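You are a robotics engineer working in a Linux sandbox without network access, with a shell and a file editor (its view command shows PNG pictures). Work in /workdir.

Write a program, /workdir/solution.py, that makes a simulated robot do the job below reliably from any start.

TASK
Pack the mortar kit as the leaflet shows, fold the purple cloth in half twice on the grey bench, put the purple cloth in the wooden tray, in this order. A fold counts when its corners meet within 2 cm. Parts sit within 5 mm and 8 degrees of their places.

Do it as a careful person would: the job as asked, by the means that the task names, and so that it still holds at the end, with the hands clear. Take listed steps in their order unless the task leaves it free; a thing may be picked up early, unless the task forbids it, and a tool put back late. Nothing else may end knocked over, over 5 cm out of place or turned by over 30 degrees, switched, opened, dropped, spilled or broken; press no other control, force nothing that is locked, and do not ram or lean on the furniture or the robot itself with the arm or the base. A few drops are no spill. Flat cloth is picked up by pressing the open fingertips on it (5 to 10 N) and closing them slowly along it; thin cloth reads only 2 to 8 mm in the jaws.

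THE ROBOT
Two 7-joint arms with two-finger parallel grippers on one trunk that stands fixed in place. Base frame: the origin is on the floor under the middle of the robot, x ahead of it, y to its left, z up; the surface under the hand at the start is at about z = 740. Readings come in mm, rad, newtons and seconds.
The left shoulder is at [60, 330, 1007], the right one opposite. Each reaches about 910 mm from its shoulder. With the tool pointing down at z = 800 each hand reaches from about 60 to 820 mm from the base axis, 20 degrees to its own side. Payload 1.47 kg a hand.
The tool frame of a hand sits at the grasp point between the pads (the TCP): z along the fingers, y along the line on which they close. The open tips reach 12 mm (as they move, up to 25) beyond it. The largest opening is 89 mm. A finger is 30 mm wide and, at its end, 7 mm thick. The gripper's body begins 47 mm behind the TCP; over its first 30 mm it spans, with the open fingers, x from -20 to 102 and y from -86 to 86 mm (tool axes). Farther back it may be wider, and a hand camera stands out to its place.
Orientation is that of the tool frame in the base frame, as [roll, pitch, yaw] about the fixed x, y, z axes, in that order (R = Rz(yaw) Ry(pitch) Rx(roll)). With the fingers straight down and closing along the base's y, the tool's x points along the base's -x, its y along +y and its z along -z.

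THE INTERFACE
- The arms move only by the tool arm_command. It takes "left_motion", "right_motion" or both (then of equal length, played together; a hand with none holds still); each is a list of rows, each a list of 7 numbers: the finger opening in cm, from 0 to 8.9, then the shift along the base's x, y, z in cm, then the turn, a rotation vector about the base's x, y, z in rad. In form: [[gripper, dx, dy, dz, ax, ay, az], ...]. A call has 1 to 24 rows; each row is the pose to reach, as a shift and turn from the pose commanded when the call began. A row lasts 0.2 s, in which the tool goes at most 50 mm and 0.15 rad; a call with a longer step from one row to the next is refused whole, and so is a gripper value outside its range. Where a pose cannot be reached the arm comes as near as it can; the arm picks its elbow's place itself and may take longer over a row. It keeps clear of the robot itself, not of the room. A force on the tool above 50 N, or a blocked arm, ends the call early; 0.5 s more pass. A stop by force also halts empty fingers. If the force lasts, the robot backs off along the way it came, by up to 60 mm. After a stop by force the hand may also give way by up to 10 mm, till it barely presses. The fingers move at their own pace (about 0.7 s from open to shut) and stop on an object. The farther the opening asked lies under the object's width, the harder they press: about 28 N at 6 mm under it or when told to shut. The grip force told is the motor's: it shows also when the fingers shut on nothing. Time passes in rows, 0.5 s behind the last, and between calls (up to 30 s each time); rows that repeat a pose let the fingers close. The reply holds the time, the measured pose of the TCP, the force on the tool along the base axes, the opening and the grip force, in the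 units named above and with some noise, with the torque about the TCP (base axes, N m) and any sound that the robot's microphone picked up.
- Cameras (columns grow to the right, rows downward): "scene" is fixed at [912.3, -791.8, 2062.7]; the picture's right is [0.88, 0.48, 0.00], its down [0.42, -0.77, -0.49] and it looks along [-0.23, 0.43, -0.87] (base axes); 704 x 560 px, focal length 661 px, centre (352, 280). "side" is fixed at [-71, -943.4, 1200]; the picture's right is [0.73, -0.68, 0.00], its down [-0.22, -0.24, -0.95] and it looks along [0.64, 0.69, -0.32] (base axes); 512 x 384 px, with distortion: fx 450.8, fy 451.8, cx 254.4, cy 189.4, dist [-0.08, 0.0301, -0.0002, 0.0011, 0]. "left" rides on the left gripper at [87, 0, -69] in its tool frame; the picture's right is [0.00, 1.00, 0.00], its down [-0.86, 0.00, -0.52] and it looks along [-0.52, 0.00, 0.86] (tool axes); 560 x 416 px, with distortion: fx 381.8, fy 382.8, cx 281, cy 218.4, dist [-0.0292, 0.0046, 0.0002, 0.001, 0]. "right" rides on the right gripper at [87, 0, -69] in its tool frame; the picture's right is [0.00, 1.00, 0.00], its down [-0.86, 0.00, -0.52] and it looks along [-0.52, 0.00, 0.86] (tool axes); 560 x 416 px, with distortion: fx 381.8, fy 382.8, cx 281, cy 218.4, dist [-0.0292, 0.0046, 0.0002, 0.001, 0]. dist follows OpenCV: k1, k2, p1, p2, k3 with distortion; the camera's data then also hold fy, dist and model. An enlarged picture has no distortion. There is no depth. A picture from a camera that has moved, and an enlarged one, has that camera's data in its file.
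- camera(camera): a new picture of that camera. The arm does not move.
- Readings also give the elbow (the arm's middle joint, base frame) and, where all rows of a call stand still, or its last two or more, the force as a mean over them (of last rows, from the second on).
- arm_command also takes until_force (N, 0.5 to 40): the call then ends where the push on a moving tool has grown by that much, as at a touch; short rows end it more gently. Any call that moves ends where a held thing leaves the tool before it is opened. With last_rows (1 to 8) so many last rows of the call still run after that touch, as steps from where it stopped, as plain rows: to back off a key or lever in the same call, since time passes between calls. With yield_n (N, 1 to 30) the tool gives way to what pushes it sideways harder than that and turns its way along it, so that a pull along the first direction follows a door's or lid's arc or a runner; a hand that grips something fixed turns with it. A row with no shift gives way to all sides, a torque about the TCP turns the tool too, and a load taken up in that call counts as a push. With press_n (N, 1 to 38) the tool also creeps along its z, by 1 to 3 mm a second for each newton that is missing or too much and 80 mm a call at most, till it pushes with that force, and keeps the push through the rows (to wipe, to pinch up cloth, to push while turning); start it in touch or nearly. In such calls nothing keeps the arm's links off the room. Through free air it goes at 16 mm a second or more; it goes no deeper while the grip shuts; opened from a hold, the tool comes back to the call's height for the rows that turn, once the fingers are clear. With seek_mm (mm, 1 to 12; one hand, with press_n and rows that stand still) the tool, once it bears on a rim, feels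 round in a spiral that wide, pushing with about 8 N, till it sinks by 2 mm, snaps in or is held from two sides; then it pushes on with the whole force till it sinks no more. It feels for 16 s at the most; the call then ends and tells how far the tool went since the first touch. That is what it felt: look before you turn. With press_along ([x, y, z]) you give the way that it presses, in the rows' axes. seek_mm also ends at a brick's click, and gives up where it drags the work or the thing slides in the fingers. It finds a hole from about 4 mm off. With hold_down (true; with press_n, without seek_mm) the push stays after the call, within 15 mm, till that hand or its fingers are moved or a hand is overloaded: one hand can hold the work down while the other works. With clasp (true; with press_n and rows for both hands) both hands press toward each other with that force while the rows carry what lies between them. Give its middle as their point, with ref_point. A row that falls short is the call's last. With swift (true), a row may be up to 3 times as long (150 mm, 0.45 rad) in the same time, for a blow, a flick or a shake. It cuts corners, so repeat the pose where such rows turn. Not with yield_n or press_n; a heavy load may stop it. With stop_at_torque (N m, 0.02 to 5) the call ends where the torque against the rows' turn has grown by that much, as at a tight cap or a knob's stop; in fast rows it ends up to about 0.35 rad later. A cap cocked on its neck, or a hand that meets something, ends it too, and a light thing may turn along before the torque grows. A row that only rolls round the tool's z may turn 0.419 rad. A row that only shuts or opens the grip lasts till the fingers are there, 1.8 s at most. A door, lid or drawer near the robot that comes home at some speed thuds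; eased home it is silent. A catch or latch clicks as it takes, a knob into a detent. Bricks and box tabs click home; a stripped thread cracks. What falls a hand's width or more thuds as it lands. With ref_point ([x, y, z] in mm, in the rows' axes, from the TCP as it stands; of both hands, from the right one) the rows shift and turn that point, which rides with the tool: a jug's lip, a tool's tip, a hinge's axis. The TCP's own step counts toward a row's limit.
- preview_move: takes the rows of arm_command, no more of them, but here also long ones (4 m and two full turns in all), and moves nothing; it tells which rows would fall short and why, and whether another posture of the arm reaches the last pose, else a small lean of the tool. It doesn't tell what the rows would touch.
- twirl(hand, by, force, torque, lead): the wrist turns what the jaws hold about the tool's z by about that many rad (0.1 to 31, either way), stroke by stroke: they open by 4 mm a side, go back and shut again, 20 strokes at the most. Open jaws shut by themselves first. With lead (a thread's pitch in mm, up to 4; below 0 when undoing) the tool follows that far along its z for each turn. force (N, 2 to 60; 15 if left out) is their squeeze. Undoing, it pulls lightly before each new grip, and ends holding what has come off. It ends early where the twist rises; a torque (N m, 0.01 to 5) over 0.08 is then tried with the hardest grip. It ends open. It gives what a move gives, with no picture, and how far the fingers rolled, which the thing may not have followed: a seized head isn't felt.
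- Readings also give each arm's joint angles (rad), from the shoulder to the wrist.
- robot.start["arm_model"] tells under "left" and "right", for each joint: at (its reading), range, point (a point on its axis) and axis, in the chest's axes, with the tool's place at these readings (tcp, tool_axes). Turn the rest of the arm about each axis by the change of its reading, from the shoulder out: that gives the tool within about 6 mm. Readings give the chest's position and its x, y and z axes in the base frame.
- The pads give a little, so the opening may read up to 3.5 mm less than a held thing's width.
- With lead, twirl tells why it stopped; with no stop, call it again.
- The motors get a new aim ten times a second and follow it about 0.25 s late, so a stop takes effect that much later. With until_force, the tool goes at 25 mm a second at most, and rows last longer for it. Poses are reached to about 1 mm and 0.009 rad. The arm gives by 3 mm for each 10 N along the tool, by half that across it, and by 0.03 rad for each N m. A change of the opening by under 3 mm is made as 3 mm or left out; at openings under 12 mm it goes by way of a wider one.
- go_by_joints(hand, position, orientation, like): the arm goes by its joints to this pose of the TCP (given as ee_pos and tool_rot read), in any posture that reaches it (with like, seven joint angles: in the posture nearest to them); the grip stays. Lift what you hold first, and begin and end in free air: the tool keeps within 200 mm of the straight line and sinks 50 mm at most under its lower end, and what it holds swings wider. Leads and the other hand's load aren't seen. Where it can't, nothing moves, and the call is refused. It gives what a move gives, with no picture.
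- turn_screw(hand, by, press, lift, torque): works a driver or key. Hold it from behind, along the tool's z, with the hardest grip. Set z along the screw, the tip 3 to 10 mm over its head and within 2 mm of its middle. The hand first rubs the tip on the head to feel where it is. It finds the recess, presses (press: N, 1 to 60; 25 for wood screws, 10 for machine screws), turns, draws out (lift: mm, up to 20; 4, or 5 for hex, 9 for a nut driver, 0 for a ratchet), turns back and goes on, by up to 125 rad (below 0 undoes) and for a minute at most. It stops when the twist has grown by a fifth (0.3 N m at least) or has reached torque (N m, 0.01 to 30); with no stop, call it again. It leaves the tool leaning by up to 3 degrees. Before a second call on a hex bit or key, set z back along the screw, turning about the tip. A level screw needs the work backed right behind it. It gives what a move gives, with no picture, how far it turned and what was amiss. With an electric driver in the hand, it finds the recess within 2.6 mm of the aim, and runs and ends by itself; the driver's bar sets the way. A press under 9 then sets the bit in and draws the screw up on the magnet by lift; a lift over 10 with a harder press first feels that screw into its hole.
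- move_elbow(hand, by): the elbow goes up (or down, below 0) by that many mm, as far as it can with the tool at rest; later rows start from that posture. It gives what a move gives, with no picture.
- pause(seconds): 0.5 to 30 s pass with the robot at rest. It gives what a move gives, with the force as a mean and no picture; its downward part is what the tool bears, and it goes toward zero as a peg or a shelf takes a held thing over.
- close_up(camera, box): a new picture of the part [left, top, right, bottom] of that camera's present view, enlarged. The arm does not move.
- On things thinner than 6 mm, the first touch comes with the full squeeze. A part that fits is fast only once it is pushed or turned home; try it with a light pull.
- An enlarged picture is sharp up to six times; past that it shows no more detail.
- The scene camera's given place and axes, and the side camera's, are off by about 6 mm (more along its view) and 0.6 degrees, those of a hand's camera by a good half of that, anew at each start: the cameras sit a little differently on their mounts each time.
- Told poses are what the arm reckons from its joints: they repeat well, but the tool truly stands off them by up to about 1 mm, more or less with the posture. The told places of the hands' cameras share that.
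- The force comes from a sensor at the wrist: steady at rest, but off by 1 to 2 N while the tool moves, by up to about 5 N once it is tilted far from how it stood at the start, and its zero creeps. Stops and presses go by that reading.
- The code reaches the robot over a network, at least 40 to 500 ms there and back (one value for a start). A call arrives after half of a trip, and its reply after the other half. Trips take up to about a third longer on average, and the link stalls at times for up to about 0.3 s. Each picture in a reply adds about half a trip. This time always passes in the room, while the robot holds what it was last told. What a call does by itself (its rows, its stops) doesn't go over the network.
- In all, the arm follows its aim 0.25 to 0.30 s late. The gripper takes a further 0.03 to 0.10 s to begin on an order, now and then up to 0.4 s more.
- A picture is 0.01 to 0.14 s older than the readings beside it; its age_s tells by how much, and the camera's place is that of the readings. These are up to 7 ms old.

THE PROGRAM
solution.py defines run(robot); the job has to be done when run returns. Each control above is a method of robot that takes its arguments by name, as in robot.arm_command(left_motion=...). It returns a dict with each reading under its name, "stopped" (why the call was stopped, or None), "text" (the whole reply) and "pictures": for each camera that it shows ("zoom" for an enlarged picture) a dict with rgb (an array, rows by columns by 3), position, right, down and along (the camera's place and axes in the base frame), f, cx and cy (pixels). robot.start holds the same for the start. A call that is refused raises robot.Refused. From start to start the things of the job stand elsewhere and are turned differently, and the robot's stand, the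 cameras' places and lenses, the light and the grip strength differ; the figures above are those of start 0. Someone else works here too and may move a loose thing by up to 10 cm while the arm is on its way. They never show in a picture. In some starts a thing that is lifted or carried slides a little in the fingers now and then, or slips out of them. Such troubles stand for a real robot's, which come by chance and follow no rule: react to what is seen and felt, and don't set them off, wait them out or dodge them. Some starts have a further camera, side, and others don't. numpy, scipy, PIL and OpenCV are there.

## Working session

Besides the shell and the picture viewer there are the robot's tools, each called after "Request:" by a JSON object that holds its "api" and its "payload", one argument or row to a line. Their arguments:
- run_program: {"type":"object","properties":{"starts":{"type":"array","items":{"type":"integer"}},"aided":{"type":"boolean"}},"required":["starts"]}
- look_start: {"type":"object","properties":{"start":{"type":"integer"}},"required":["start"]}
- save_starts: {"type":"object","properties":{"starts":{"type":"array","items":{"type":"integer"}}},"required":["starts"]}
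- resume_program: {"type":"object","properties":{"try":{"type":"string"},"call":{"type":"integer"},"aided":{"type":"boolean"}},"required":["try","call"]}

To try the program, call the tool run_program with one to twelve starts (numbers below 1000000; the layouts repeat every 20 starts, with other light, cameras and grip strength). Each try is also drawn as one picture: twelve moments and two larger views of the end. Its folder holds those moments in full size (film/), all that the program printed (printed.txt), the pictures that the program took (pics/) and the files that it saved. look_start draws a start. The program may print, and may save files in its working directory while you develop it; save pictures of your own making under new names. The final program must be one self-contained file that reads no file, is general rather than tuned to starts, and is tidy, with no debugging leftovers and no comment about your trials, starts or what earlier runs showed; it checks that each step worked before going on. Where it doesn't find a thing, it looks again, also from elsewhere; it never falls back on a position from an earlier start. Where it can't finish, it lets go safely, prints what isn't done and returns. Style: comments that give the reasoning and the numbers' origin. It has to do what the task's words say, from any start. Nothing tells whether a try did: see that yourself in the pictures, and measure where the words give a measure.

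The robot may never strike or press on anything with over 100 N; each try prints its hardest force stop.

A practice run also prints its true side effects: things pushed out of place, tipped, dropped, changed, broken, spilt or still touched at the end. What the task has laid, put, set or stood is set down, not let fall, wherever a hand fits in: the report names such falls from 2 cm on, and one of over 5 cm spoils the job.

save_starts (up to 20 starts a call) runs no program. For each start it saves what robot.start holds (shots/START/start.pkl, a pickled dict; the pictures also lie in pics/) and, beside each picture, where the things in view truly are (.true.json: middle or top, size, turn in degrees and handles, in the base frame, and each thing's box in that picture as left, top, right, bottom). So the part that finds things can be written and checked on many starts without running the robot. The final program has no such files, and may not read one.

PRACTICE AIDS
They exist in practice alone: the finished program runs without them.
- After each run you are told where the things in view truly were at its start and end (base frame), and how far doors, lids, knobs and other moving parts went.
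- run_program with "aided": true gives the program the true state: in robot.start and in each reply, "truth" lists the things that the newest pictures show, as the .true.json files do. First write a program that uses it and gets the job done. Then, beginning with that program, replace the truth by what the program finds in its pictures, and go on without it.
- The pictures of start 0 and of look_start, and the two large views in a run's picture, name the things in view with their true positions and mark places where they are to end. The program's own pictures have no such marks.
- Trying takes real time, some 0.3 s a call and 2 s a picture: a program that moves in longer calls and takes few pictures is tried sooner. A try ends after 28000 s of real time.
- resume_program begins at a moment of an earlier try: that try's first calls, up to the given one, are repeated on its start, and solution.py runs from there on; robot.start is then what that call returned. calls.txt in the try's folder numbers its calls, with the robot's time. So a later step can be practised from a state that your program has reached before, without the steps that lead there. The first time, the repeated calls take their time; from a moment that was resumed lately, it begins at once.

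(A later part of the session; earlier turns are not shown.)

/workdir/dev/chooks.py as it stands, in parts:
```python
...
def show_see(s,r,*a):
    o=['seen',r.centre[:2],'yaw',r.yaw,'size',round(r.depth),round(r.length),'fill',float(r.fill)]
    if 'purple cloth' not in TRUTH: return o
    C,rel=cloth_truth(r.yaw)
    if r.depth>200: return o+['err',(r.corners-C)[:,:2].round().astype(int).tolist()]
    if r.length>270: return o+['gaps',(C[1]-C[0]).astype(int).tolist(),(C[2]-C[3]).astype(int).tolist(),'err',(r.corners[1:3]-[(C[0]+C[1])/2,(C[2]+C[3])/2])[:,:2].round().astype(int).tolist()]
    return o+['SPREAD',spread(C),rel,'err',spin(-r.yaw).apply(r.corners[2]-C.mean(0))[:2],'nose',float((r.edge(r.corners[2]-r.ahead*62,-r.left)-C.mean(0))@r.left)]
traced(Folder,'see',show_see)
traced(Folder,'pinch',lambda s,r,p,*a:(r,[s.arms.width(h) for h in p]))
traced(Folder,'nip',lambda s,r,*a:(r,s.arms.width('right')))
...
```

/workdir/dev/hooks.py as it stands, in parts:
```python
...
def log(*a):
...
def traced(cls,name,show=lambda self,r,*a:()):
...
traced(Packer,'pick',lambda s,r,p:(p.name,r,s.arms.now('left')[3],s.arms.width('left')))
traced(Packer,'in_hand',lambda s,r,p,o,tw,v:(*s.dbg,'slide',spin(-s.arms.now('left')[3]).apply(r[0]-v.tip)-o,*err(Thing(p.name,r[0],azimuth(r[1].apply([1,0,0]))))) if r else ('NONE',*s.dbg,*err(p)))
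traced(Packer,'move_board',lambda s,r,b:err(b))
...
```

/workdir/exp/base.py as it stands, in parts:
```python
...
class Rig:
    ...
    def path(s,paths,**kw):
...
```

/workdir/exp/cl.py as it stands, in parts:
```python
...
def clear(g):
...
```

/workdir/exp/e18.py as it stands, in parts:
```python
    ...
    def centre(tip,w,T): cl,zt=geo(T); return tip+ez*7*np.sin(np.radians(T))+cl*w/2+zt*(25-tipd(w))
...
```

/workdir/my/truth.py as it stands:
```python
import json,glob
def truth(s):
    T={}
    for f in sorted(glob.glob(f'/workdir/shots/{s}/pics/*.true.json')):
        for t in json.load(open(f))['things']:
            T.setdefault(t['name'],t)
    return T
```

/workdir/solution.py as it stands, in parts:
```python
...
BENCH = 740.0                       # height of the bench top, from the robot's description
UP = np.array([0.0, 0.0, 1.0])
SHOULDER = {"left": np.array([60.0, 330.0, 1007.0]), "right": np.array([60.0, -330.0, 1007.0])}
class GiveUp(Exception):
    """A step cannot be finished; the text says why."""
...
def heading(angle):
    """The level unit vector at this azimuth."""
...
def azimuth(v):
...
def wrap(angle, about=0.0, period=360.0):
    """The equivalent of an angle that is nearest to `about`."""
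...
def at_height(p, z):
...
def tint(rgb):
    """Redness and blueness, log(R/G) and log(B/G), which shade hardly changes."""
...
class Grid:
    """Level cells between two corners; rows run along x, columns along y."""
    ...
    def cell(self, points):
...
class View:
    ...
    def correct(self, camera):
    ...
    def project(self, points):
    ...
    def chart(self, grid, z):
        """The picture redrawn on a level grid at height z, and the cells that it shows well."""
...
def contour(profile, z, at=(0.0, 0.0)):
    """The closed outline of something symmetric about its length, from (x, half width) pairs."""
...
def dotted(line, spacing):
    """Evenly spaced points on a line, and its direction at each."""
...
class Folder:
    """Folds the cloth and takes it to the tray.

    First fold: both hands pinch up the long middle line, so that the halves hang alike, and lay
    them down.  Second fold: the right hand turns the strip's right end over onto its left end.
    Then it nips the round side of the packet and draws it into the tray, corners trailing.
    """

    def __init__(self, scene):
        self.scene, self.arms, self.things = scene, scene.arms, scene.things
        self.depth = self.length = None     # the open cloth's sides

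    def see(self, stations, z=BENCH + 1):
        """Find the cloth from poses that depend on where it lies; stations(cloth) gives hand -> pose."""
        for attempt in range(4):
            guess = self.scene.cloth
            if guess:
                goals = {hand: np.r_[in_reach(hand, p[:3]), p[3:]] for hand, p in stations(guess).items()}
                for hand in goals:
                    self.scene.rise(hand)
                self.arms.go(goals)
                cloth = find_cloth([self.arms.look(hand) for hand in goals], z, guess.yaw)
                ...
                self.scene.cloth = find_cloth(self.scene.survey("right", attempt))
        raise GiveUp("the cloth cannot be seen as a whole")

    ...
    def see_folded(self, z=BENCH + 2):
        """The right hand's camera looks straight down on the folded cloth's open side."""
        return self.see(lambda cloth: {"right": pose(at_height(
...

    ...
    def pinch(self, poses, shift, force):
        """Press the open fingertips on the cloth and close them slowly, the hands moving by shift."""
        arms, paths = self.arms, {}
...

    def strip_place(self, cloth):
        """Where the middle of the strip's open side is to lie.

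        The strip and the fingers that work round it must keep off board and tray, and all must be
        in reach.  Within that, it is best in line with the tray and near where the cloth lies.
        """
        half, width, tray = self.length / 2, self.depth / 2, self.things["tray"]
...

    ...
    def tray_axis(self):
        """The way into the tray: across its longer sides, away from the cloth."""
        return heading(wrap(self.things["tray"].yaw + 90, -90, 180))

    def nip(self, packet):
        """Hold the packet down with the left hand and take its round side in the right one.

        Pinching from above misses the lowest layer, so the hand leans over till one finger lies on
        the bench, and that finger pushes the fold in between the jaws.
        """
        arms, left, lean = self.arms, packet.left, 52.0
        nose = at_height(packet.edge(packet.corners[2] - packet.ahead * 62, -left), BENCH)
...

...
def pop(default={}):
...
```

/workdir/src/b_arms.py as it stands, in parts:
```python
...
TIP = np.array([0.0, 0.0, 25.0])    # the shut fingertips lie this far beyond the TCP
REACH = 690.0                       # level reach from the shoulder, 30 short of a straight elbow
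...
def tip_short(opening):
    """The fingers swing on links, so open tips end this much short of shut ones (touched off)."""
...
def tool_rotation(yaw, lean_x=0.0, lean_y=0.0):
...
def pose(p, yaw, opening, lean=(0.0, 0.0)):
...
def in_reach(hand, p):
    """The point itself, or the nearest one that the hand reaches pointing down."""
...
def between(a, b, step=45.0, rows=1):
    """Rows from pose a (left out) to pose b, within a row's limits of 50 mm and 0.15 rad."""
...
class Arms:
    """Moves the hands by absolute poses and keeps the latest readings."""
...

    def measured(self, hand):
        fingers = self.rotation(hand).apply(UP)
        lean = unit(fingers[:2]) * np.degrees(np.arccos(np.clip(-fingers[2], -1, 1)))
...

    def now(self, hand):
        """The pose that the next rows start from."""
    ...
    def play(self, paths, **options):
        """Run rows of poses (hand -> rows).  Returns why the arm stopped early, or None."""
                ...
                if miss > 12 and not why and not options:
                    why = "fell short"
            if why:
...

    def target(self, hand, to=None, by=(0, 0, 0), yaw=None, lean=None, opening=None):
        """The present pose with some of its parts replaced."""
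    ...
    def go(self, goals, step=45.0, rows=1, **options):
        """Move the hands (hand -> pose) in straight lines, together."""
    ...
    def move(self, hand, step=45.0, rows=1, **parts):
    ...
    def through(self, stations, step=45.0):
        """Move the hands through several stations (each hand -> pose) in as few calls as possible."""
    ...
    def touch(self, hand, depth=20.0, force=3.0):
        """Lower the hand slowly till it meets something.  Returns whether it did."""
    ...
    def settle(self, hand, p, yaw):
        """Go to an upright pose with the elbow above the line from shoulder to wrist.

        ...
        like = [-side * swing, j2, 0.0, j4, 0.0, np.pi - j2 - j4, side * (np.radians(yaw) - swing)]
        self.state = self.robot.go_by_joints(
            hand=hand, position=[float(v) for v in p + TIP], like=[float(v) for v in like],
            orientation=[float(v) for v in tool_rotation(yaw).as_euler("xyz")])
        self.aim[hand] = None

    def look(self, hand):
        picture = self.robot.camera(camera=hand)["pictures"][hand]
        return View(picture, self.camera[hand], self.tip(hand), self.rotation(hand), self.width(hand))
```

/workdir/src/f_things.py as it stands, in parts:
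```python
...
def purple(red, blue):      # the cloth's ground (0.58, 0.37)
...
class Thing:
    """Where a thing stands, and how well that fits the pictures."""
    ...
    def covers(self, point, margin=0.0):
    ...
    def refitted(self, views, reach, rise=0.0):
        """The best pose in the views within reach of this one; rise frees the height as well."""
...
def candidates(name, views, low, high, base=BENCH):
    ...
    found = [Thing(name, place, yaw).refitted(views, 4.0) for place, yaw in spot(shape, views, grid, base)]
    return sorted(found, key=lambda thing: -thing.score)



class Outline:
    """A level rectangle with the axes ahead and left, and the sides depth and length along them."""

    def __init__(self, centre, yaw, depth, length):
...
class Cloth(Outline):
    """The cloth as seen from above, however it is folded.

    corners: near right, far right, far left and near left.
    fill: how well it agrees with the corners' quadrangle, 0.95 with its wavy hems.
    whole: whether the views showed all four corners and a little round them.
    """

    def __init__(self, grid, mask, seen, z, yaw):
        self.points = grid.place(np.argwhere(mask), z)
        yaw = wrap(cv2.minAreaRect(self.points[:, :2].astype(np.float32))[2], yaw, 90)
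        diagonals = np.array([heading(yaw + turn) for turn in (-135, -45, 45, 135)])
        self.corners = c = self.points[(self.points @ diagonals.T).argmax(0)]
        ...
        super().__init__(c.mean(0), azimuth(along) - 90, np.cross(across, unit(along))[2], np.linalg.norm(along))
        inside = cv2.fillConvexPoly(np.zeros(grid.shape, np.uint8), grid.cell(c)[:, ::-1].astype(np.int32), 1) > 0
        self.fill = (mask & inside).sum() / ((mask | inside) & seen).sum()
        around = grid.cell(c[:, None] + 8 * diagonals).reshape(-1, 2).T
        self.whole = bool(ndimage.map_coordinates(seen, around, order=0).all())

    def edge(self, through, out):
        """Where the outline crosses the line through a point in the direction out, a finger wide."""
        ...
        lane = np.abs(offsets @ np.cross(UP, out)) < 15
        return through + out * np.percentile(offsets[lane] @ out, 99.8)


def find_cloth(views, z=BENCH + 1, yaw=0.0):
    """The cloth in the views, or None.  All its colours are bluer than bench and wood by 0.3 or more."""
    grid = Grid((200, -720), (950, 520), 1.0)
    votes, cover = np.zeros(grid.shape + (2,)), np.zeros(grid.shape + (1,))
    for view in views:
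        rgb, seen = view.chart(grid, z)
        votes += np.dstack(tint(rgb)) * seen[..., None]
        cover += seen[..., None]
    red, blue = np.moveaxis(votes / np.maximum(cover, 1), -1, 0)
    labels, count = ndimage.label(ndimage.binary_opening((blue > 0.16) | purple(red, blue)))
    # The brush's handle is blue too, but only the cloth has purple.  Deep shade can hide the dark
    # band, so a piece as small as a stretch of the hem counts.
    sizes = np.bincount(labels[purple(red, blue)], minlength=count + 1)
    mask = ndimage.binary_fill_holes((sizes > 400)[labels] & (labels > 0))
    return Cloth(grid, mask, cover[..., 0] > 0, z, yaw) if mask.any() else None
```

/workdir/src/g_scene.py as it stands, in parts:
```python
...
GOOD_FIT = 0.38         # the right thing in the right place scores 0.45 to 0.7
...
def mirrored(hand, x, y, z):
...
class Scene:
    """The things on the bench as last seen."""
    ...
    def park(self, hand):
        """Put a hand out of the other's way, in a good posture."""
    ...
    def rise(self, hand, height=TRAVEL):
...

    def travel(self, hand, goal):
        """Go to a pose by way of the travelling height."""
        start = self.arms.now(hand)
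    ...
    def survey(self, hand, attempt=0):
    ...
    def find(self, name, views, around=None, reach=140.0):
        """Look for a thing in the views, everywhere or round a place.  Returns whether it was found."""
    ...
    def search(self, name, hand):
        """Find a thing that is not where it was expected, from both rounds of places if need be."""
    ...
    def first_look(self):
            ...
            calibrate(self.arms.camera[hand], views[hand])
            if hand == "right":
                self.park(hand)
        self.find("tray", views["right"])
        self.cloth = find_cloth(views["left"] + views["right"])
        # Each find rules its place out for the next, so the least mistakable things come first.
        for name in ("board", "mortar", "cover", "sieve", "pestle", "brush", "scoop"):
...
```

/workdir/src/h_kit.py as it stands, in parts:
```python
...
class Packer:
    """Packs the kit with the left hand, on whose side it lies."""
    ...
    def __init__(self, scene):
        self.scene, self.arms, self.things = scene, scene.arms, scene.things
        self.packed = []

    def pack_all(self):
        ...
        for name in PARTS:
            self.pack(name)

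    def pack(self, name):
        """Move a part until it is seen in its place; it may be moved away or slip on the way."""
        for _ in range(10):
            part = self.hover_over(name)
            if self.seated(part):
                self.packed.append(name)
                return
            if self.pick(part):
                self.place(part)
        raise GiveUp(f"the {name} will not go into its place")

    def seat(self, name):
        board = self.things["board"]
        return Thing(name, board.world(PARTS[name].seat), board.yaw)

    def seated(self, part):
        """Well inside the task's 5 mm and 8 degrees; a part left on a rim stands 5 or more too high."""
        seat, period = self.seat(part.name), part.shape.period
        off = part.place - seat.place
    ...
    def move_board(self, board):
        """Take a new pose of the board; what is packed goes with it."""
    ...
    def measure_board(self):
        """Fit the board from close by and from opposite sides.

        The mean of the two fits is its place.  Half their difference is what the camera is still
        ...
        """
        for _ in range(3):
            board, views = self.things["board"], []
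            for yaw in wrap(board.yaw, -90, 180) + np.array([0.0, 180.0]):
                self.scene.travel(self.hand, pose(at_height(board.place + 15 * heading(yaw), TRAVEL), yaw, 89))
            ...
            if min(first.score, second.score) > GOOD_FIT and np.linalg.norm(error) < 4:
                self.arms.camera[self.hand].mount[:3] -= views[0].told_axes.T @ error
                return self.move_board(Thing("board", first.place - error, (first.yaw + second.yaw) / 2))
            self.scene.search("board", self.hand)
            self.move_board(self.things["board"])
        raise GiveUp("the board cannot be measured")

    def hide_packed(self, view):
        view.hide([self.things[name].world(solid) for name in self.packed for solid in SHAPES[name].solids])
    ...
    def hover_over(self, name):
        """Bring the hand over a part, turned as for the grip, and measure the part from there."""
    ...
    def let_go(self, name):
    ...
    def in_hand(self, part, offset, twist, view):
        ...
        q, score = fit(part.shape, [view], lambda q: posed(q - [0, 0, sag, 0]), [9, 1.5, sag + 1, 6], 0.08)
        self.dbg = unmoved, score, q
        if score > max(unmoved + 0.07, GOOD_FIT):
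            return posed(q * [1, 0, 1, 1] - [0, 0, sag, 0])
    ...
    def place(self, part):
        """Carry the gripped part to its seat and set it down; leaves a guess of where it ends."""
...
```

Request:
{"api": "resume_program", "payload": {
  "try": "037_start44",
  "call": 192,
  "aided": true
}}

```text
start 44: the program ran to its end; ended at 462 s after 14 calls; force stops 0; side effects: none; picture: runs/043_start44/film.png
truly, at the start (base frame, mm): brass mortar middle [533.0, 458.0, 762.0], turned 109.0 degrees; cup sieve middle [337.0, 235.0, 754.0], turned -91.0 degrees; knobbed cover middle [378.0, 127.0, 754.0], turned -105.0 degrees; brass pestle middle [368.0, 399.0, 751.0], turned 16.0 degrees; small brush middle [279.0, 122.0, 747.0], turned 77.0 degrees; powder scoop middle [337.0, -7.0, 748.0], turned 92.0 degrees; purple cloth middle [531.0, -132.0, 741.0], its own corners [[360.0, -297.0, 741.0], [640.0, -333.0, 741.0], [694.0, 25.0, 741.0], [413.0, 63.0, 741.0]], 100% lying open; grey bench top [570.0, -100.0, 740.0], turned -90.0 degrees; wipe tray top [475.0, -450.0, 745.0], turned -80.0 degrees; kit board middle [537.0, 228.0, 754.0], turned -90.0 degrees; kit leaflet middle [798.0, 249.0, 873.0], turned -86.0 degrees; wooden tray middle [475.0, -450.0, 755.0], turned -80.0 degrees
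truly, at the end (base frame, mm): brass mortar middle [586.0, 295.0, 774.0], turned 105.0 degrees; cup sieve middle [587.0, 294.0, 797.0], turned -91.0 degrees; knobbed cover middle [587.0, 295.0, 818.0], turned -102.0 degrees; brass pestle middle [589.0, 188.0, 770.0], turned -90.0 degrees; small brush middle [528.0, 219.0, 770.0], turned -90.0 degrees; powder scoop middle [475.0, 209.0, 771.0], turned -90.0 degrees; purple cloth middle [468.0, -435.0, 750.0], its own corners [[515.0, -343.0, 762.0], [512.0, -349.0, 756.0], [509.0, -336.0, 748.0], [507.0, -337.0, 746.0]], 27% lying open; grey bench top [570.0, -100.0, 740.0], turned -90.0 degrees; wipe tray top [475.0, -450.0, 745.0], turned -80.0 degrees; wooden tray middle [475.0, -450.0, 755.0], turned -80.0 degrees; kit board middle [537.0, 228.0, 754.0], turned -90.0 degrees
```

Request:
{"api": "resume_program", "payload": {
  "try": "037_start44",
  "call": 192,
  "aided": true
}}

```text
start 44: the program ran to its end; ended at 463 s after 14 calls; force stops 0; side effects: none; picture: runs/044_start44/film.png
truly, at the start (base frame, mm): brass mortar middle [533.0, 458.0, 762.0], turned 109.0 degrees; cup sieve middle [337.0, 235.0, 754.0], turned -91.0 degrees; knobbed cover middle [378.0, 127.0, 754.0], turned -105.0 degrees; brass pestle middle [368.0, 399.0, 751.0], turned 16.0 degrees; small brush middle [279.0, 122.0, 747.0], turned 77.0 degrees; powder scoop middle [337.0, -7.0, 748.0], turned 92.0 degrees; purple cloth middle [531.0, -132.0, 741.0], its own corners [[360.0, -297.0, 741.0], [640.0, -333.0, 741.0], [694.0, 25.0, 741.0], [413.0, 63.0, 741.0]], 100% lying open; grey bench top [570.0, -100.0, 740.0], turned -90.0 degrees; wipe tray top [475.0, -450.0, 745.0], turned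 -80.0 degrees; kit board middle [537.0, 228.0, 754.0], turned -90.0 degrees; kit leaflet middle [798.0, 249.0, 873.0], turned -86.0 degrees; wooden tray middle [475.0, -450.0, 755.0], turned -80.0 degrees
truly, at the end (base frame, mm): brass mortar middle [586.0, 295.0, 774.0], turned 105.0 degrees; cup sieve middle [587.0, 294.0, 797.0], turned -91.0 degrees; knobbed cover middle [587.0, 295.0, 818.0], turned -102.0 degrees; brass pestle middle [589.0, 188.0, 770.0], turned -90.0 degrees; small brush middle [528.0, 219.0, 770.0], turned -90.0 degrees; powder scoop middle [475.0, 209.0, 771.0], turned -90.0 degrees; purple cloth middle [467.0, -439.0, 750.0], its own corners [[516.0, -345.0, 759.0], [512.0, -348.0, 754.0], [509.0, -337.0, 747.0], [508.0, -339.0, 746.0]], 28% lying open; grey bench top [570.0, -100.0, 740.0], turned -90.0 degrees; wipe tray top [475.0, -450.0, 745.0], turned -80.0 degrees; wooden tray middle [475.0, -450.0, 755.0], turned -80.0 degrees; kit board middle [537.0, 228.0, 754.0], turned -90.0 degrees
```

Request:
{"api": "resume_program", "payload": {
  "try": "037_start44",
  "call": 192,
  "aided": true
}}

```text
start 44: the program ran to its end; ended at 462 s after 14 calls; force stops 0; side effects: none; picture: runs/045_start44/film.png
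truly, at the start (base frame, mm): brass mortar middle [533.0, 458.0, 762.0], turned 109.0 degrees; cup sieve middle [337.0, 235.0, 754.0], turned -91.0 degrees; knobbed cover middle [378.0, 127.0, 754.0], turned -105.0 degrees; brass pestle middle [368.0, 399.0, 751.0], turned 16.0 degrees; small brush middle [279.0, 122.0, 747.0], turned 77.0 degrees; powder scoop middle [337.0, -7.0, 748.0], turned 92.0 degrees; purple cloth middle [531.0, -132.0, 741.0], its own corners [[360.0, -297.0, 741.0], [640.0, -333.0, 741.0], [694.0, 25.0, 741.0], [413.0, 63.0, 741.0]], 100% lying open; grey bench top [570.0, -100.0, 740.0], turned -90.0 degrees; wipe tray top [475.0, -450.0, 745.0], turned -80.0 degrees; kit board middle [537.0, 228.0, 754.0], turned -90.0 degrees; kit leaflet middle [798.0, 249.0, 873.0], turned -86.0 degrees; wooden tray middle [475.0, -450.0, 755.0], turned -80.0 degrees
truly, at the end (base frame, mm): brass mortar middle [586.0, 295.0, 774.0], turned 105.0 degrees; cup sieve middle [587.0, 294.0, 797.0], turned -91.0 degrees; knobbed cover middle [587.0, 295.0, 818.0], turned -102.0 degrees; brass pestle middle [589.0, 188.0, 770.0], turned -90.0 degrees; small brush middle [528.0, 219.0, 770.0], turned -90.0 degrees; powder scoop middle [475.0, 209.0, 771.0], turned -90.0 degrees; purple cloth middle [468.0, -437.0, 750.0], its own corners [[517.0, -343.0, 760.0], [513.0, -348.0, 753.0], [511.0, -336.0, 747.0], [509.0, -338.0, 746.0]], 28% lying open; grey bench top [570.0, -100.0, 740.0], turned -90.0 degrees; wipe tray top [475.0, -450.0, 745.0], turned -80.0 degrees; wooden tray middle [475.0, -450.0, 755.0], turned -80.0 degrees; kit board middle [537.0, 228.0, 754.0], turned -90.0 degrees
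```

```bash
cd /workdir; for r in 043 044 045; do sed -n '1p;4,$p' runs/${r}_start44/log.txt | cut -c1-150; done
```

```text
VARIANT dict(W=30,d=16,F=5,out=5)
   touch [486.5, -375.5, 750.1] True
w 14.0 [485.4, -367.7, 749.6] [0.6, -1.9, 4.4]
   shut   [[3, -5, 16], [0, -12, 13], [1, 2, 7], [-1, 0, 6]] mid [-60, -86] top 765.0 spread 15
STOP 458.7 stopped in row 4 (right hand): the held thing left the tool; the commanded pose is now the measured  ('right', [484.0, -367.0, 771.0], [485
   up     [[6, -6, 22], [2, -12, 16], [1, 2, 8], [-1, 1, 6]] mid [-60, -86] top 766.0 spread 19
462 see seen [463.2, -436.8] yaw 14.31 size 143 176 fill 0.96 SPREAD 19 [[6, -8, 16], [2, -13, 10], [2, 0, 2]] err [-0.2, 2.4] nose -171.99
VARIANT dict(W=28,d=14,F=3,out=4,back=50)
   touch [467.8, -382.1, 749.3] True
w 14.8 [466.3, -375.8, 749.2] [0.4, -1.4, 2.6]
   shut   [[6, -9, 23], [1, -9, 13], [0, 1, 7], [0, -2, 6]] mid [-62, -90] top 765.0 spread 20
   up     [[6, -9, 19], [2, -11, 14], [1, 1, 7], [0, -1, 6]] mid [-62, -90] top 765.0 spread 16
462 see seen [460.5, -439.5] yaw 12.8 size 142 180 fill 0.96 SPREAD 16 [[6, -8, 13], [2, -10, 8], [1, 2, 1]] err [-2.4, 3.9] nose -176.55
VARIANT dict(W=28,d=14,F=8,out=4,back=22)
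   touch [494.3, -372.7, 750.3] True
w 14.8 [494.7, -366.3, 749.8] [0.0, -2.1, 8.6]
   shut   [[11, -16, 22], [5, -18, 9], [4, 1, 7], [1, -3, 6]] mid [-61, -88] top 765.0 spread 23
STOP 458.8 stopped in row 4 (right hand): the held thing left the tool; the commanded pose is now the measured  ('right', [492.0, -365.0, 774.0], [495
   up     [[8, -7, 20], [3, -11, 13], [3, 1, 7], [1, 0, 6]] mid [-61, -88] top 765.0 spread 17
462 see seen [461.5, -437.5] yaw 13.19 size 144 180 fill 0.96 SPREAD 17 [[7, -7, 14], [2, -11, 7], [2, 1, 1]] err [-1.7, 3.7] nose -174.48
```

```bash
cd /workdir; cat runs/*/log.txt runs/*/printed.txt 2>/dev/null | grep -oE "stopped in row [0-9]+ [^;]{0,110}" | sed -E 's/[0-9]+(\.[0-9]+)?/N/g' | cut -c1-100 | sort | uniq -c | sort -rn | head -12; python - <<'E'
import sys; sys.path.insert(0,'/workdir/my')
from truth import truth
import numpy as np
for s in range(20):
    T=truth(s); 
    T=T if isinstance(T,dict) else {t['name']:t for t in T}
    b=np.array(T['grey bench'].get('top',T['grey bench'].get('centre')))[:2] if 'grey bench' in T else 0
    print(s,b.round(),'tray',(np.array(T['wooden tray']['centre'][:2])).round(),T['wooden tray']['yaw'],'cloth',np.array(T['purple cloth']['centre'][:2]).round(),'board',np.array(T['kit board']['centre'][:2]).round())
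E
```

```text
     18 stopped in row N (left hand): the held thing left the tool
     10 stopped in row N (right hand): the force on the tool changed by as much as was asked
      5 stopped in row N (left hand): the force on the tool passed its limit at N N (the readings are from  
      3 stopped in row N (right hand): the held thing left the tool
      1 stopped in row N (left hand): the force on the tool passed its limit at N N (the readings are from (
      1 stopped in row N (left hand): the force on the tool passed its limit at N N (the readings
      1 stopped in row N (left hand): the force on the tool changed by as much as was asked
0 [ 670. -150.] tray [ 593. -495.] -97.0 cloth [ 616. -169.] board [637. 178.]
1 [620. -50.] tray [ 612. -449.] -116.0 cloth [565. -69.] board [587. 278.]
2 [ 620. -150.] tray [ 535. -525.] -110.0 cloth [ 588. -151.] board [587. 178.]Traceback (most recent call last):
  File "<stdin>", line 8, in <module>
KeyError: 'wooden tray'
```

```bash
cd /workdir && cp -r src /workdir/dev/src_v1 && python - <<'E'
def sub(p,*pairs):
    s=open(p).read()
    for a,b in pairs:
        assert s.count(a)==1,(p,a,s.count(a))
        s=s.replace(a,b)
    open(p,'w').write(s)

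sub('src/b_arms.py',
('''        self.state = self.robot.go_by_joints(
            hand=hand, position=[float(v) for v in p + TIP], like=[float(v) for v in like],
            orientation=[float(v) for v in tool_rotation(yaw).as_euler("xyz")])
        self.aim[hand] = None
''','''        try:
            self.state = self.robot.go_by_joints(
                hand=hand, position=[float(v) for v in p + TIP], like=[float(v) for v in like],
                orientation=[float(v) for v in tool_rotation(yaw).as_euler("xyz")])
            self.aim[hand] = None
        except self.robot.Refused:
            self.move(hand, to=p, yaw=yaw, lean=(0, 0))
'''),
('''    def measured(self, hand):
''','''    def grips(self, hand):
        """Whether something keeps the jaws from their order.  Cloth reads 2 or more, and nothing reads 0."""
        return self.width(hand) > self.opening[hand] + 1.0

    def measured(self, hand):
'''))

sub('src/f_things.py',
('''    return sorted(found, key=lambda thing: -thing.score)



class Outline''','''    return sorted(found, key=lambda thing: -thing.score)


CLOTH_GRID = Grid((200, -720), (950, 520), 1.0)


class Outline'''),
('''    fill: how well it agrees with the corners' quadrangle, 0.95 with its wavy hems.
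    whole: whether the views showed all four corners and a little round them.
    """

    def __init__(self, grid, mask, seen, z, yaw):
        self.points = grid.place(np.argwhere(mask), z)
        yaw = wrap(cv2.minAreaRect(self.points[:, :2].astype(np.float32))[2], yaw, 90)
''','''    square: the share of its hull that the corners' quadrangle takes up, 0.95 with its wavy hems.
    whole: whether the views showed all four corners and a little round them.
    """

    def __init__(self, mask, ground, seen, z, yaw):
        self.ground, self.seen = ground, seen
        self.points = CLOTH_GRID.place(np.argwhere(mask), z)
        hull = cv2.convexHull(self.points[:, :2].astype(np.float32))
        yaw = wrap(cv2.minAreaRect(hull)[2], yaw, 90)
'''),
('''        inside = cv2.fillConvexPoly(np.zeros(grid.shape, np.uint8), grid.cell(c)[:, ::-1].astype(np.int32), 1) > 0
        self.fill = (mask & inside).sum() / ((mask | inside) & seen).sum()
        around = grid.cell(''','''        self.square = self.depth * self.length / cv2.contourArea(hull)
        around = CLOTH_GRID.cell('''),
('''        return through + out * np.percentile(offsets[lane] @ out, 99.8)
''','''        return through + out * np.percentile(offsets[lane] @ out, 99.8)

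    def has_moved(self, view):
        """Whether a later view differs in a patch over 20 wide, more than raised edges seem to shift."""
        rgb, seen = view.chart(CLOTH_GRID, self.centre[2])
        differs = (purple(*tint(rgb)) != self.ground) & seen & self.seen
        return ndimage.distance_transform_edt(differs).max() > 10

    def hem_ends(self, view, back):
        """How far the top layer and the longest layer reach past the far left corner, `back` behind it.

        Going out from the middle, the top layer shows its purple ground, its dark band and its hem.
        """
        way, lane = np.arange(-110, 15, 0.5), back + np.arange(-3, 4)
        points = self.corners[2] + UP * 3 + way[:, None, None] * self.left - lane[:, None] * self.ahead
        rgb = cv2.remap(view.rgb, view.project(points).astype(np.float32), None, cv2.INTER_LINEAR).mean(axis=1)
        changes = way[np.flatnonzero(np.diff(ndimage.median_filter(purple(*tint(rgb)), 5)))]
        return (changes[1] + HEM, changes[-1]) if len(changes) >= 3 else (0.0, 0.0)
'''),
('''def find_cloth(views, z=BENCH + 1, yaw=0.0):''','''def find_cloth(views, z=BENCH + 2, yaw=0.0):'''),
('''    grid = Grid((200, -720), (950, 520), 1.0)
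    votes, cover = np.zeros(grid.shape + (2,)), np.zeros(grid.shape + (1,))
    for view in views:
        rgb, seen = view.chart(grid, z)
''','''    votes, cover = np.zeros(CLOTH_GRID.shape + (2,)), np.zeros(CLOTH_GRID.shape + (1,))
    for view in views:
        rgb, seen = view.chart(CLOTH_GRID, z)
'''),
('''    labels, count = ndimage.label(ndimage.binary_opening((blue > 0.16) | purple(red, blue)))''',
'''    ground = purple(red, blue)
    labels, count = ndimage.label(ndimage.binary_opening((blue > 0.16) | ground))'''),
('labels[purple(red, blue)]','labels[ground]'),
('Cloth(grid, mask, cover[..., 0] > 0, z, yaw)','Cloth(mask, ground, cover[..., 0] > 0, z, yaw)'),
('''CLOTH_GRID = Grid((200, -720), (950, 520), 1.0)
''','''CLOTH_GRID = Grid((200, -720), (950, 520), 1.0)
HEM = 13.0      # the purple strip between each short edge of the cloth and its dark band
'''))

sub('src/g_scene.py',
('''    def travel(self, hand, goal):
''','''    def let_go(self):
        """Set down whatever the hands hold, open them and lift them clear."""
        arms = self.arms
        holding = [hand for hand in SHOULDER if arms.grips(hand)]
        if holding:
            arms.go({hand: arms.target(hand, to=at_height(arms.tip(hand), BENCH + 4)) for hand in holding},
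                    step=4.0, until_force=4.0)
            arms.go({hand: arms.target(hand, opening=min(arms.width(hand) + 14, 89)) for hand in holding}, rows=4)
        for hand in SHOULDER:
            self.rise(hand, BENCH + 200)

    def travel(self, hand, goal):
'''),
('''        self.find("tray", views["right"])
''','''            if not self.find("tray", views[hand]):
                    self.search("tray", hand)
'''),
('''            if hand == "right":
                self.park(hand)
            if not self.find("tray", views[hand]):
                    self.search("tray", hand)
''','''            if hand == "right":
                if not self.find("tray", views[hand]):
                    self.search("tray", hand)
                self.park(hand)
'''))

sub('src/h_kit.py',
('''        self.packed = []
''','''        self.packed = set()
'''),
('''            self.pack(name)

    def pack(self, name):
        """Move a part until it is seen in its place; it may be moved away or slip on the way."""
        for _ in range(10):
            part = self.hover_over(name)
            if self.seated(part):
                self.packed.append(name)
''','''            self.pack(name)
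        self.check_all()

    def check_all(self):
        """Look over the packed kit and see to any part in doubt.  The cover vouches for the stack."""
        views = self.measure_board()
        for name in ("cover", "pestle", "brush", "scoop"):
            part = self.seat(name).refitted(views, 5.0, rise=5.0)
            if part.score < GOOD_FIT or not self.seated(part):
                self.pack(name)
        self.scene.park(self.hand)

    def pack(self, name):
        """Move a part until it is seen in its place; it may be moved away or slip on the way."""
        self.packed.discard(name)
        for _ in range(10):
            part = self.hover_over(name)
            if self.seated(part):
                self.packed.add(name)
'''),
('''        """Fit the board from close by and from opposite sides.
''','''        """Fit the board from close by and from opposite sides.  Returns the two views.
'''),
('''                self.arms.camera[self.hand].mount[:3] -= views[0].told_axes.T @ error
                return self.move_board(Thing("board", first.place - error, (first.yaw + second.yaw) / 2))
''','''                self.move_board(Thing("board", first.place - error, (first.yaw + second.yaw) / 2))
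                camera.mount[:3] -= views[0].told_axes.T @ error
                for view in views:
                    view.correct(camera)
                return views
'''),
('''        for _ in range(3):
            board, views = self.things["board"], []
''','''        camera = self.arms.camera[self.hand]
        for _ in range(3):
            board, views = self.things["board"], []
'''),
('''        self.dbg = unmoved, score, q
''',''))
E
cat > src/i_cloth.py <<'E'
# ---------------------------------------------------------------------------- folding the cloth

BOTH = {"left": 1, "right": -1}     # on which side of the cloth each hand works
FLAT_PINCH = 54.0       # opening for gathering flat cloth; wider leaves a ridge, narrower slips
EDGE_PINCH = 46.0       # opening for pushing an edge up against the other finger
GRIP_LINE = 64.0        # the strip is held this far from its open side, just short of its middle
FLAP_END = 40.0         # the pinched hem unrolls to 44; the way into the tray takes the extra 4 back
NEAREST_STRIP = 480.0   # with the strip's open side nearer than this the wrists meet the trunk
TRAY_FLOOR = BENCH + 5


class Mishap(Exception):
    """A move with the cloth has to be broken off."""


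class Folder:
    """Folds the cloth and takes it to the tray.

    First fold: both hands pinch up the long middle line, so that the halves hang alike, and lay
    them down as a strip.  Second fold: the right hand turns the strip's right end, the flap, over
    onto its left end.  Then it nips the round side of the packet and draws it into the tray, the
    corners trailing.  Each step is repeated from a fresh look until the cloth is seen as it should be.
    """

    def __init__(self, scene):
        self.scene, self.arms, self.things = scene, scene.arms, scene.things
        self.depth = self.length = None     # the open cloth's sides

    def first_fold(self):
        for _ in range(5):
            cloth = self.see_ends()
            if self.depth is None:
                self.depth, self.length = cloth.depth, cloth.length
            if self.is_strip(cloth):
                return
            if cloth.depth < 0.75 * self.depth or cloth.length < 0.9 * self.length:
                break
            self.attempt(self.lift_and_lay, cloth)
        raise GiveUp("the cloth does not come to lie in even halves")

    def second_fold(self):
        self.scene.park("left")
        self.arms.settle("right", mirrored("right", 450, 200, BENCH + 200), 0.0)
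        for _ in range(5):
            cloth = self.see_folded()
            # The flap may be a little short in the tray, but here it has the way there before it.
            if self.is_packet(cloth) and self.even_up(9.0):
                return
            if not self.is_strip(cloth):
                break
            self.attempt(self.turn_over, cloth)
        raise GiveUp("the corners do not meet in the second fold")

    def transfer(self):
        for _ in range(5):
            self.see_tray()
            packet, tray = self.see_folded(), self.things["tray"]
            if not self.is_packet(packet):
                break
            if all(tray.covers(corner, -2.0) for corner in packet.corners) and self.even_up(13.0):
                return
            if any(tray.covers(corner, 30.0) for corner in packet.corners):
                break
            self.attempt(self.draw_into_tray, packet)
        raise GiveUp("the cloth does not come to lie folded inside the tray")

    def attempt(self, move, cloth):
        try:
            move(cloth)
        except Mishap:
            self.scene.let_go()

    def check(self, why, *holding):
        """Break off if an arm has run into something, or if one of these hands has lost the cloth."""
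        collided = why and "fell short" not in why and "left the tool" not in why
        if collided or not all(self.arms.grips(hand) for hand in holding):
            raise Mishap

    def check_unmoved(self, cloth, *hands):
        """Break off if the cloth has been moved since it was measured."""
        if any(cloth.has_moved(self.arms.look(hand)) for hand in hands):
            raise Mishap

    # -- looking

    def floor(self, p):
        return TRAY_FLOOR if self.things["tray"].covers(p) else BENCH

    def see(self, stations):
        """Find the cloth from poses that depend on where it lies; stations(cloth) gives hand -> pose."""
        for attempt in range(4):
            guess = self.scene.cloth
            if guess:
                goals = {hand: np.r_[in_reach(hand, p[:3]), p[3:]] for hand, p in stations(guess).items()}
                for hand in goals:
                    self.scene.rise(hand)
                self.arms.go(goals)
                views = [self.arms.look(hand) for hand in goals]
                self.scene.cloth = cloth = find_cloth(views, self.floor(guess.centre) + 2, guess.yaw)
                if cloth and cloth.whole and np.linalg.norm(cloth.centre - guess.centre) < 25:
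                    return cloth
            if not self.scene.cloth or attempt:
                self.scene.park("left")
                self.scene.cloth = find_cloth(self.scene.survey("right", attempt))
        raise GiveUp("the cloth cannot be seen as a whole")

    def see_ends(self):
        """Each hand looks at the end that it would grip."""
        for hand, side in BOTH.items():
            self.scene.rise(hand, BENCH + 200)
            self.arms.settle(hand, mirrored(hand, 450, 330, BENCH + 200), -90.0 * side)
        return self.see(lambda cloth: {
            hand: pose(at_height(cloth.centre + side * cloth.left * (cloth.length / 2 - 15), BENCH + 200),
                       cloth.yaw - 90 * side, 89) for hand, side in BOTH.items()})

    def see_folded(self):
        """The right hand's camera looks straight down on the folded cloth's open side."""
        return self.see(lambda cloth: {"right": pose(at_height(
            cloth.centre + cloth.ahead * (cloth.depth / 2 - 35), BENCH + 70 + cloth.length / 2), cloth.yaw, 89)})

    def see_tray(self):
        """Make sure of where the tray stands, from the same side as the way into it is worked."""
        tray, yaw = self.things["tray"], azimuth(self.tray_axis()) + 90
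        above = in_reach("right", at_height(tray.place + 60 * heading(yaw), BENCH + 240))
        self.scene.travel("right", pose(above, yaw, 89))
        if not self.scene.find("tray", [self.arms.look("right")], tray.place):
            self.scene.search("tray", "right")

    def is_strip(self, cloth):
        """Corners that miss each other by 2 cm make the strip deeper or longer by 1 cm or more."""
        return (abs(cloth.depth - self.depth / 2) < 10 and abs(cloth.length - self.length) < 16
                and cloth.square > 0.85)

    def is_packet(self, cloth):
        """The layers fan out at the round side, which adds up to 1 cm to the depth."""
        return (abs(cloth.depth - self.depth / 2) < 20 and abs(cloth.length - self.length / 2) < 16
                and cloth.square > 0.82)

    # -- the first fold

    def pinch(self, cloth, poses, shift, force):
        """Press the open fingertips on the cloth and close them slowly, the hands moving by shift."""
        arms, paths = self.arms, {}
        for height in (75, 12):
            self.check(arms.go({hand: np.r_[p[:2], BENCH + height - tip_short(p[6]), p[3:]]
                                for hand, p in poses.items()}))
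        self.check_unmoved(cloth, *poses)
        for hand in poses:
            arms.touch(hand)
            start = arms.now(hand)
            end = pose(start[:3] + shift, start[3], 0)
            rows = np.r_[[start] * 3, np.linspace(start, end, 7 if np.any(shift) else 11), [end] * 3]
            rows[:, 2] += tip_short(start[6]) - tip_short(rows[:, 6])
            paths[hand] = rows
        self.check(arms.play(paths, press_n=force), *poses)

    def strip_place(self, cloth):
        """Where the middle of the strip's open side is to lie.

        The strip and the fingers that work round it must keep off board and tray, and all must be
        in reach.  Within that, it is best in line with the tray and near where the cloth lies.
        """
        half, width, tray = self.length / 2, self.depth / 2, self.things["tray"]
        room = np.concatenate([dotted(contour(profile, 0), 12.0)[0] for profile in (
            [(-width - 45, half + 6), (45, half + 6)], [(-GRIP_LINE - 15, half + 36), (-GRIP_LINE + 15, half + 36)])])
        nearest = max(self.scene.front + width + 20, NEAREST_STRIP)
        places = Grid((nearest, cloth.centre[1] - 90), (nearest + 200, cloth.centre[1] + 90), 5.0)
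        places = places.points(BENCH).reshape(-1, 3)
        entry = tray.place - 200 * self.tray_axis()
        cost = np.abs(places[:, 0] - GRIP_LINE - min(entry[0], 520)) + 0.3 * np.abs(places[:, 1] - cloth.centre[1])
        for thing in (self.things["board"], tray):
            own = thing.own((places[:, None] + room).reshape(-1, 3))[:, :2]
            gap = (np.abs(own) - thing.shape.plan[0][:, :2].max(0)).max(1).reshape(len(places), -1).min(1)
            cost += 30 * np.maximum(10 - gap, 0)
        for hand, far in (("right", (-14, half, 0)), ("left", (-GRIP_LINE, 80, 0))):
            cost += 30 * np.maximum(np.linalg.norm((places + far - SHOULDER[hand])[:, :2], axis=1) - REACH + 10, 0)
        return places[cost.argmin()]

    def lift_and_lay(self, cloth):
        arms, ahead, poses = self.arms, heading(0), {}
        for (hand, side), corners in zip(BOTH.items(), (cloth.corners[2:], cloth.corners[:2])):
            # The fingers take in the hem, unless the tray or the board stands right beside it.
            for inside in (11, 17, 23, 29):
                grip = corners.mean(0) - side * cloth.left * inside
                if not any(self.things[name].covers(grip, 22.0) for name in ("tray", "board")):
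                    break
            poses[hand] = pose(grip, cloth.yaw - 90 * side, FLAT_PINCH)
        goal = self.strip_place(cloth)
        self.pinch(cloth, poses, np.zeros(3), 8.0)
        grips = [arms.tip(hand) for hand in BOTH]
        middle, yaw = np.mean(grips, axis=0), azimuth(grips[0] - grips[1]) - 90
        # The cloth does not stretch: 2 mm of slack a side keeps it from being pulled out of the jaws.
        half = np.linalg.norm(grips[0] - grips[1]) / 2 - 2
        hang = self.depth / 2 - FLAT_PINCH / 2
        end = goal - ahead * (hang + 2)

        def both(p, height, yaw=0.0, lean=0.0, opening=0.0):
            return {hand: pose(at_height(p, BENCH + height) + side * half * heading(yaw + 90),
                               yaw - 90 * side, opening, (lean, 0)) for hand, side in BOTH.items()}

        # Up till it hangs clear of board and tray, over, and down toward the robot so that it trails.
        self.check(arms.through([both(middle, hang + 40, yaw), both(end + ahead * 180, hang + 40)], 18.0), *BOTH)
        self.check(arms.go(both(end + ahead * 180, hang + 40), rows=3), *BOTH)
        self.check(arms.go(both(end + ahead * 86, hang - 20, lean=6), rows=10), *BOTH)
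        self.scene.cloth = Outline(goal - ahead * self.depth / 4, 0.0, self.depth / 2, self.length)
        self.check(arms.go(both(end, 16, lean=20), rows=14))
        arms.go(both(end, 16, lean=20, opening=24), rows=4)
        # Drawing the open fingers on toward the robot smooths the crease out.
        self.check(arms.go(both(end - ahead * 47, 31, lean=20, opening=24), step=12.0))
        arms.go(both(end - ahead * 47, 115, opening=24))

    # -- the second fold

    def turn_over(self, strip):
        arms, hand, corner = self.arms, "right", strip.corners[2]
        start, end = strip.corners[1:3] - strip.ahead * GRIP_LINE
        # The outer finger starts 5 off the edge and pushes it up against the inner one, which stays.
        self.pinch(strip, {hand: pose(start + strip.left * (EDGE_PINCH / 2 - 5), strip.yaw, EDGE_PINCH)},
                   strip.left * EDGE_PINCH / 2, 6.0)
        # A triangular way keeps the cloth slack, so that the lower half is hardly dragged along.
        start, end = arms.tip(hand), at_height(end - strip.left * (FLAP_END + 4), BENCH + 18)
        share = np.linspace(0, 1, 25)[1:, None]
        way = start + share * (end - start) + 150 * UP * np.maximum(1 - np.hypot(2 * share - 1, 0.06), 0)
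        self.check(arms.play({hand: [pose(p, strip.yaw, 0) for p in way]}), hand)
        # The lower corner still shows, and the flap follows it if it has been dragged.
        lower = find_cloth([arms.look(hand)], BENCH + 3, strip.yaw)
        if lower:
            found = lower.points[(lower.points @ (strip.ahead + strip.left)).argmax()]
            corner = found if np.linalg.norm(found - corner) < 30 else corner
        release = corner - strip.ahead * (GRIP_LINE - 1) - strip.left * FLAP_END
        self.scene.cloth = Outline(strip.centre + strip.left * self.length / 4, strip.yaw, strip.depth, self.length / 2)
        self.check(arms.move(hand, to=at_height(release, BENCH + 15), rows=2))
        arms.move(hand, opening=26, rows=4)
        self.check(arms.move(hand, by=strip.left * 45, step=10.0))
        arms.move(hand, by=UP * 45)
        self.press_hem(at_height(corner, BENCH + 2), strip)

    def press_hem(self, corner, cloth):
        """The pinch leaves the hem bent up; stroke it flat with the shut fingers, a finger's width at a time."""
        arms, hand = self.arms, "right"
        for back in (14, 48, 82):
            spot = corner - cloth.ahead * back
            way = [pose(at_height(spot - cloth.left * inside, corner[2] + height), cloth.yaw, 0)
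                   for inside, height in ((36, 38), (36, 12), (8, 7))]
            self.check(arms.play({hand: between(arms.now(hand), way[0], rows=3) + between(*way[:2], rows=2)
                                  + between(*way[1:], rows=4)}))
            arms.play({hand: [arms.now(hand)] * 4}, press_n=6.0)
            arms.move(hand, by=UP * 30)

    def even_up(self, allowed):
        """Draw the flap out if it ends more than `allowed` short.  Returns whether the corners meet.

        The top corner stands about 10 above the others, which leaves 17 of the task's 2 cm.
        """
        arms, hand, opening, stroke = self.arms, "right", 28.0, 14.0
        for strokes_left in (2, 1, 0):
            packet = self.scene.cloth
            corner, floor = packet.corners[2], self.floor(packet.centre)
            above = at_height(corner - packet.ahead * 60 - packet.left * 15, BENCH + 110)
            arms.go({hand: pose(above, packet.yaw, 89)})
            view = arms.look(hand)
            flap, longest = packet.hem_ends(view, 18)
            if longest - flap <= allowed or not strokes_left:
                return longest - flap < 17
            # One finger pins the lower layers just outside the flap; the other slides the flap up to it.
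            spot = corner - packet.ahead * 50 + packet.left * (packet.hem_ends(view, 50)[0] + 4 - opening / 2)
            arms.go({hand: pose(at_height(spot, floor + 35), packet.yaw, opening)}, rows=4)
            arms.touch(hand, 40.0)
            if arms.tip(hand)[2] < floor + 10:      # else a finger has met the tray's rim
                start, end = arms.now(hand), arms.target(hand, by=packet.left * stroke / 2, opening=opening - stroke)
                arms.play({hand: [start] * 3 + between(start, end, rows=4) + [end] * 2}, press_n=3.0)
            arms.move(hand, by=UP * 40, step=10.0)
            self.see_folded()

    # -- into the tray

    def tray_axis(self):
        """The way into the tray: across its longer sides, away from the cloth."""
        return heading(wrap(self.things["tray"].yaw + 90, -90, 180))

    def nip(self, packet):
        """Hold the packet down with the left hand and take its round side in the right one.

        Pinching from above misses the lowest layer, so the hand leans over till one finger lies on
        the bench, and that finger pushes the fold in between the jaws.  The lean is nearly the most
        that keeps the gripper's body off the bench.
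        """
        arms, left, lean = self.arms, packet.left, 52.0
        nose = at_height(packet.edge(packet.corners[2] - packet.ahead * 62, -left), BENCH)
        fingers = left * np.sin(np.radians(lean)) - UP * np.cos(np.radians(lean))
        closing = np.cross(fingers, packet.ahead)
        closing *= np.sign(closing[2])

        def lower_finger_at(inside, height, opening):
            gap = max(opening, 7.0)
            tip = nose + left * inside + UP * (height + 7 * closing[2]) + closing * gap / 2 + fingers * tip_short(gap)
            return pose(tip, packet.yaw, opening, left * lean)

        def holder_at(inside, height):
            return pose(nose + left * inside + UP * height, packet.yaw, 0, -left * 20)

        self.check(arms.go({"right": lower_finger_at(-10, 60, 24)}))
        self.check_unmoved(packet, "right")
        self.check(arms.go({"left": holder_at(140, 110)}))
        self.check(arms.go({"left": holder_at(80, 16), "right": lower_finger_at(-10, 7, 24)}))
        arms.touch("left", force=8.0)
        arms.touch("right", force=2.0)
        bench = arms.tip("right")[2] - lower_finger_at(-10, 0, 24)[2]
        self.check(arms.go({"right": lower_finger_at(14, bench, 24)}, rows=5))
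        shut = lower_finger_at(18, bench + 3, 0)
        why = arms.play({"right": between(arms.now("right"), shut, rows=5) + [shut] * 3})
        arms.go({"left": holder_at(110, 60)})
        self.scene.park("left")
        self.check(why, "right")

    def draw_into_tray(self, packet):
        """Draw the packet along the bench and over the rim.  Its layers would part if it hung freely."""
        arms, hand = self.arms, "right"
        self.nip(packet)
        start, tray, axis = arms.now(hand), self.things["tray"], self.tray_axis()
        first, last = at_height(start, BENCH), tray.place - axis * 150
        pull = np.linalg.norm(last - first) / 3
        rows = []
        for t in np.linspace(0, 1, 15)[1:]:
            # A cubic curve leaves along the packet and arrives along the tray's axis.
            p = ((1 - t) ** 2 * ((1 + 2 * t) * first - 3 * t * pull * packet.left)
                 + t ** 2 * ((3 - 2 * t) * last - 3 * (1 - t) * pull * axis))
            yaw = packet.yaw + t * (azimuth(axis) + 90 - packet.yaw)
            height = np.interp(t, [0, 0.6], [start[2], BENCH + 60])
            rows.append(pose(at_height(p, height), yaw, 0, heading(yaw + 90) * (52 - 27 * t)))
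        self.check(arms.play({hand: rows}), hand)
        self.scene.cloth = Outline(tray.place, azimuth(axis) + 90, packet.depth, packet.length)
        # The hand ends as near the far wall as its opening fingers allow, which brings the corners in.
        self.check(arms.go({hand: pose(tray.place + axis * 52 + UP * 50, *rows[-1][[3, 6]], rows[-1][4:6])}, 14.0))
        self.check(arms.move(hand, to=tray.place + axis * 72 + UP * 19, step=10.0))
        arms.move(hand, by=UP * 4, opening=24, rows=4)
        arms.move(hand, by=axis * 16 + UP * 30, step=8.0)
        arms.move(hand, by=UP * 80)


E
cat > src/j_run.py <<'E'
# ---------------------------------------------------------------------------- the job

def run(robot):
    scene = Scene(Arms(robot))
    packer, folder = Packer(scene), Folder(scene)
    steps = [("finding the things", scene.first_look),
             ("packing the mortar kit", packer.pack_all),
             ("the cloth's first fold", folder.first_fold),
             ("the cloth's second fold", folder.second_fold),
             ("putting the cloth in the tray", folder.transfer),
             ("the last check of the kit", packer.check_all)]
    try:
        while steps:
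            steps[0][1]()
            steps.pop(0)
    except (GiveUp, robot.Refused) as reason:
        print(f"Stopped: {reason}.")
    finally:
        print("Not done: " + "; ".join(text for text, _ in steps) + "." if steps else "The job is done.")
        scene.let_go()
E
python - <<'E'
p='/workdir/dev/hooks.py'; s=open(p).read()
s=s.replace("(*s.dbg,'slide'","('slide'").replace("('NONE',*s.dbg,","('NONE',")
open(p,'w').write(s)
p='/workdir/dev/chooks.py'; s=open(p).read()
s=s.replace("'fill',float(r.fill)","'sq',float(r.square)")
s=s[:s.index("traced(Folder,'pinch'")]
s+='''traced(Folder,'pinch',lambda s,r,c,p,*a:([s.arms.width(h) for h in p],))
traced(Folder,'nip',lambda s,r,*a:(s.arms.width('right'),np.array(s.arms.state['right_joint angles'])))
traced(Folder,'strip_place',lambda s,r,c:(r[:2],'from',c.centre[:2],'front',s.scene.front))
traced(Folder,'even_up',lambda s,r,*a:(r,))
traced(Packer,'check_all',lambda s,r:())
traced(Scene,'let_go',lambda s,r:())
_hm=Cloth.has_moved
def hm(self,view):
    rgb,seen=view.chart(CLOTH_GRID,self.centre[2]); d=(purple(*tint(rgb))!=self.ground)&seen&self.seen
    r=_hm(self,view); log('   has_moved',bool(r),float(ndimage.distance_transform_edt(d).max())); return r
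Cloth.has_moved=hm
_he=Cloth.hem_ends
def he(self,view,back):
    r=_he(self,view,back); log('   hem_ends',back,'exposure',float(r[1]-r[0])); return r
Cloth.hem_ends=he
_play2=Arms.play
def play_slow(self,paths,**o):
    t=self.state['t']; j={h:np.round(self.state[h+'_joint angles'],2).tolist() for h in paths}; r=_play2(self,paths,**o); n=max(map(len,paths.values()))
    if not o and self.state['t']-t>0.35*n+3.5: log('SLOW',round(t),round(self.state['t']-t,1),n,j,[np.round(self.state[h+'_joint angles'],2).tolist() for h in paths])
    return r
Arms.play=play_slow
'''
open(p,'w').write(s)
E
cat src/*.py dev/hooks.py dev/chooks.py > solution.py; python -m pyflakes solution.py 2>&1 | head; awk 'length>120{print FILENAME": "FNR}' src/*.py; python -c "import solution"
```

```text
python3.13: No module named pyflakes
```

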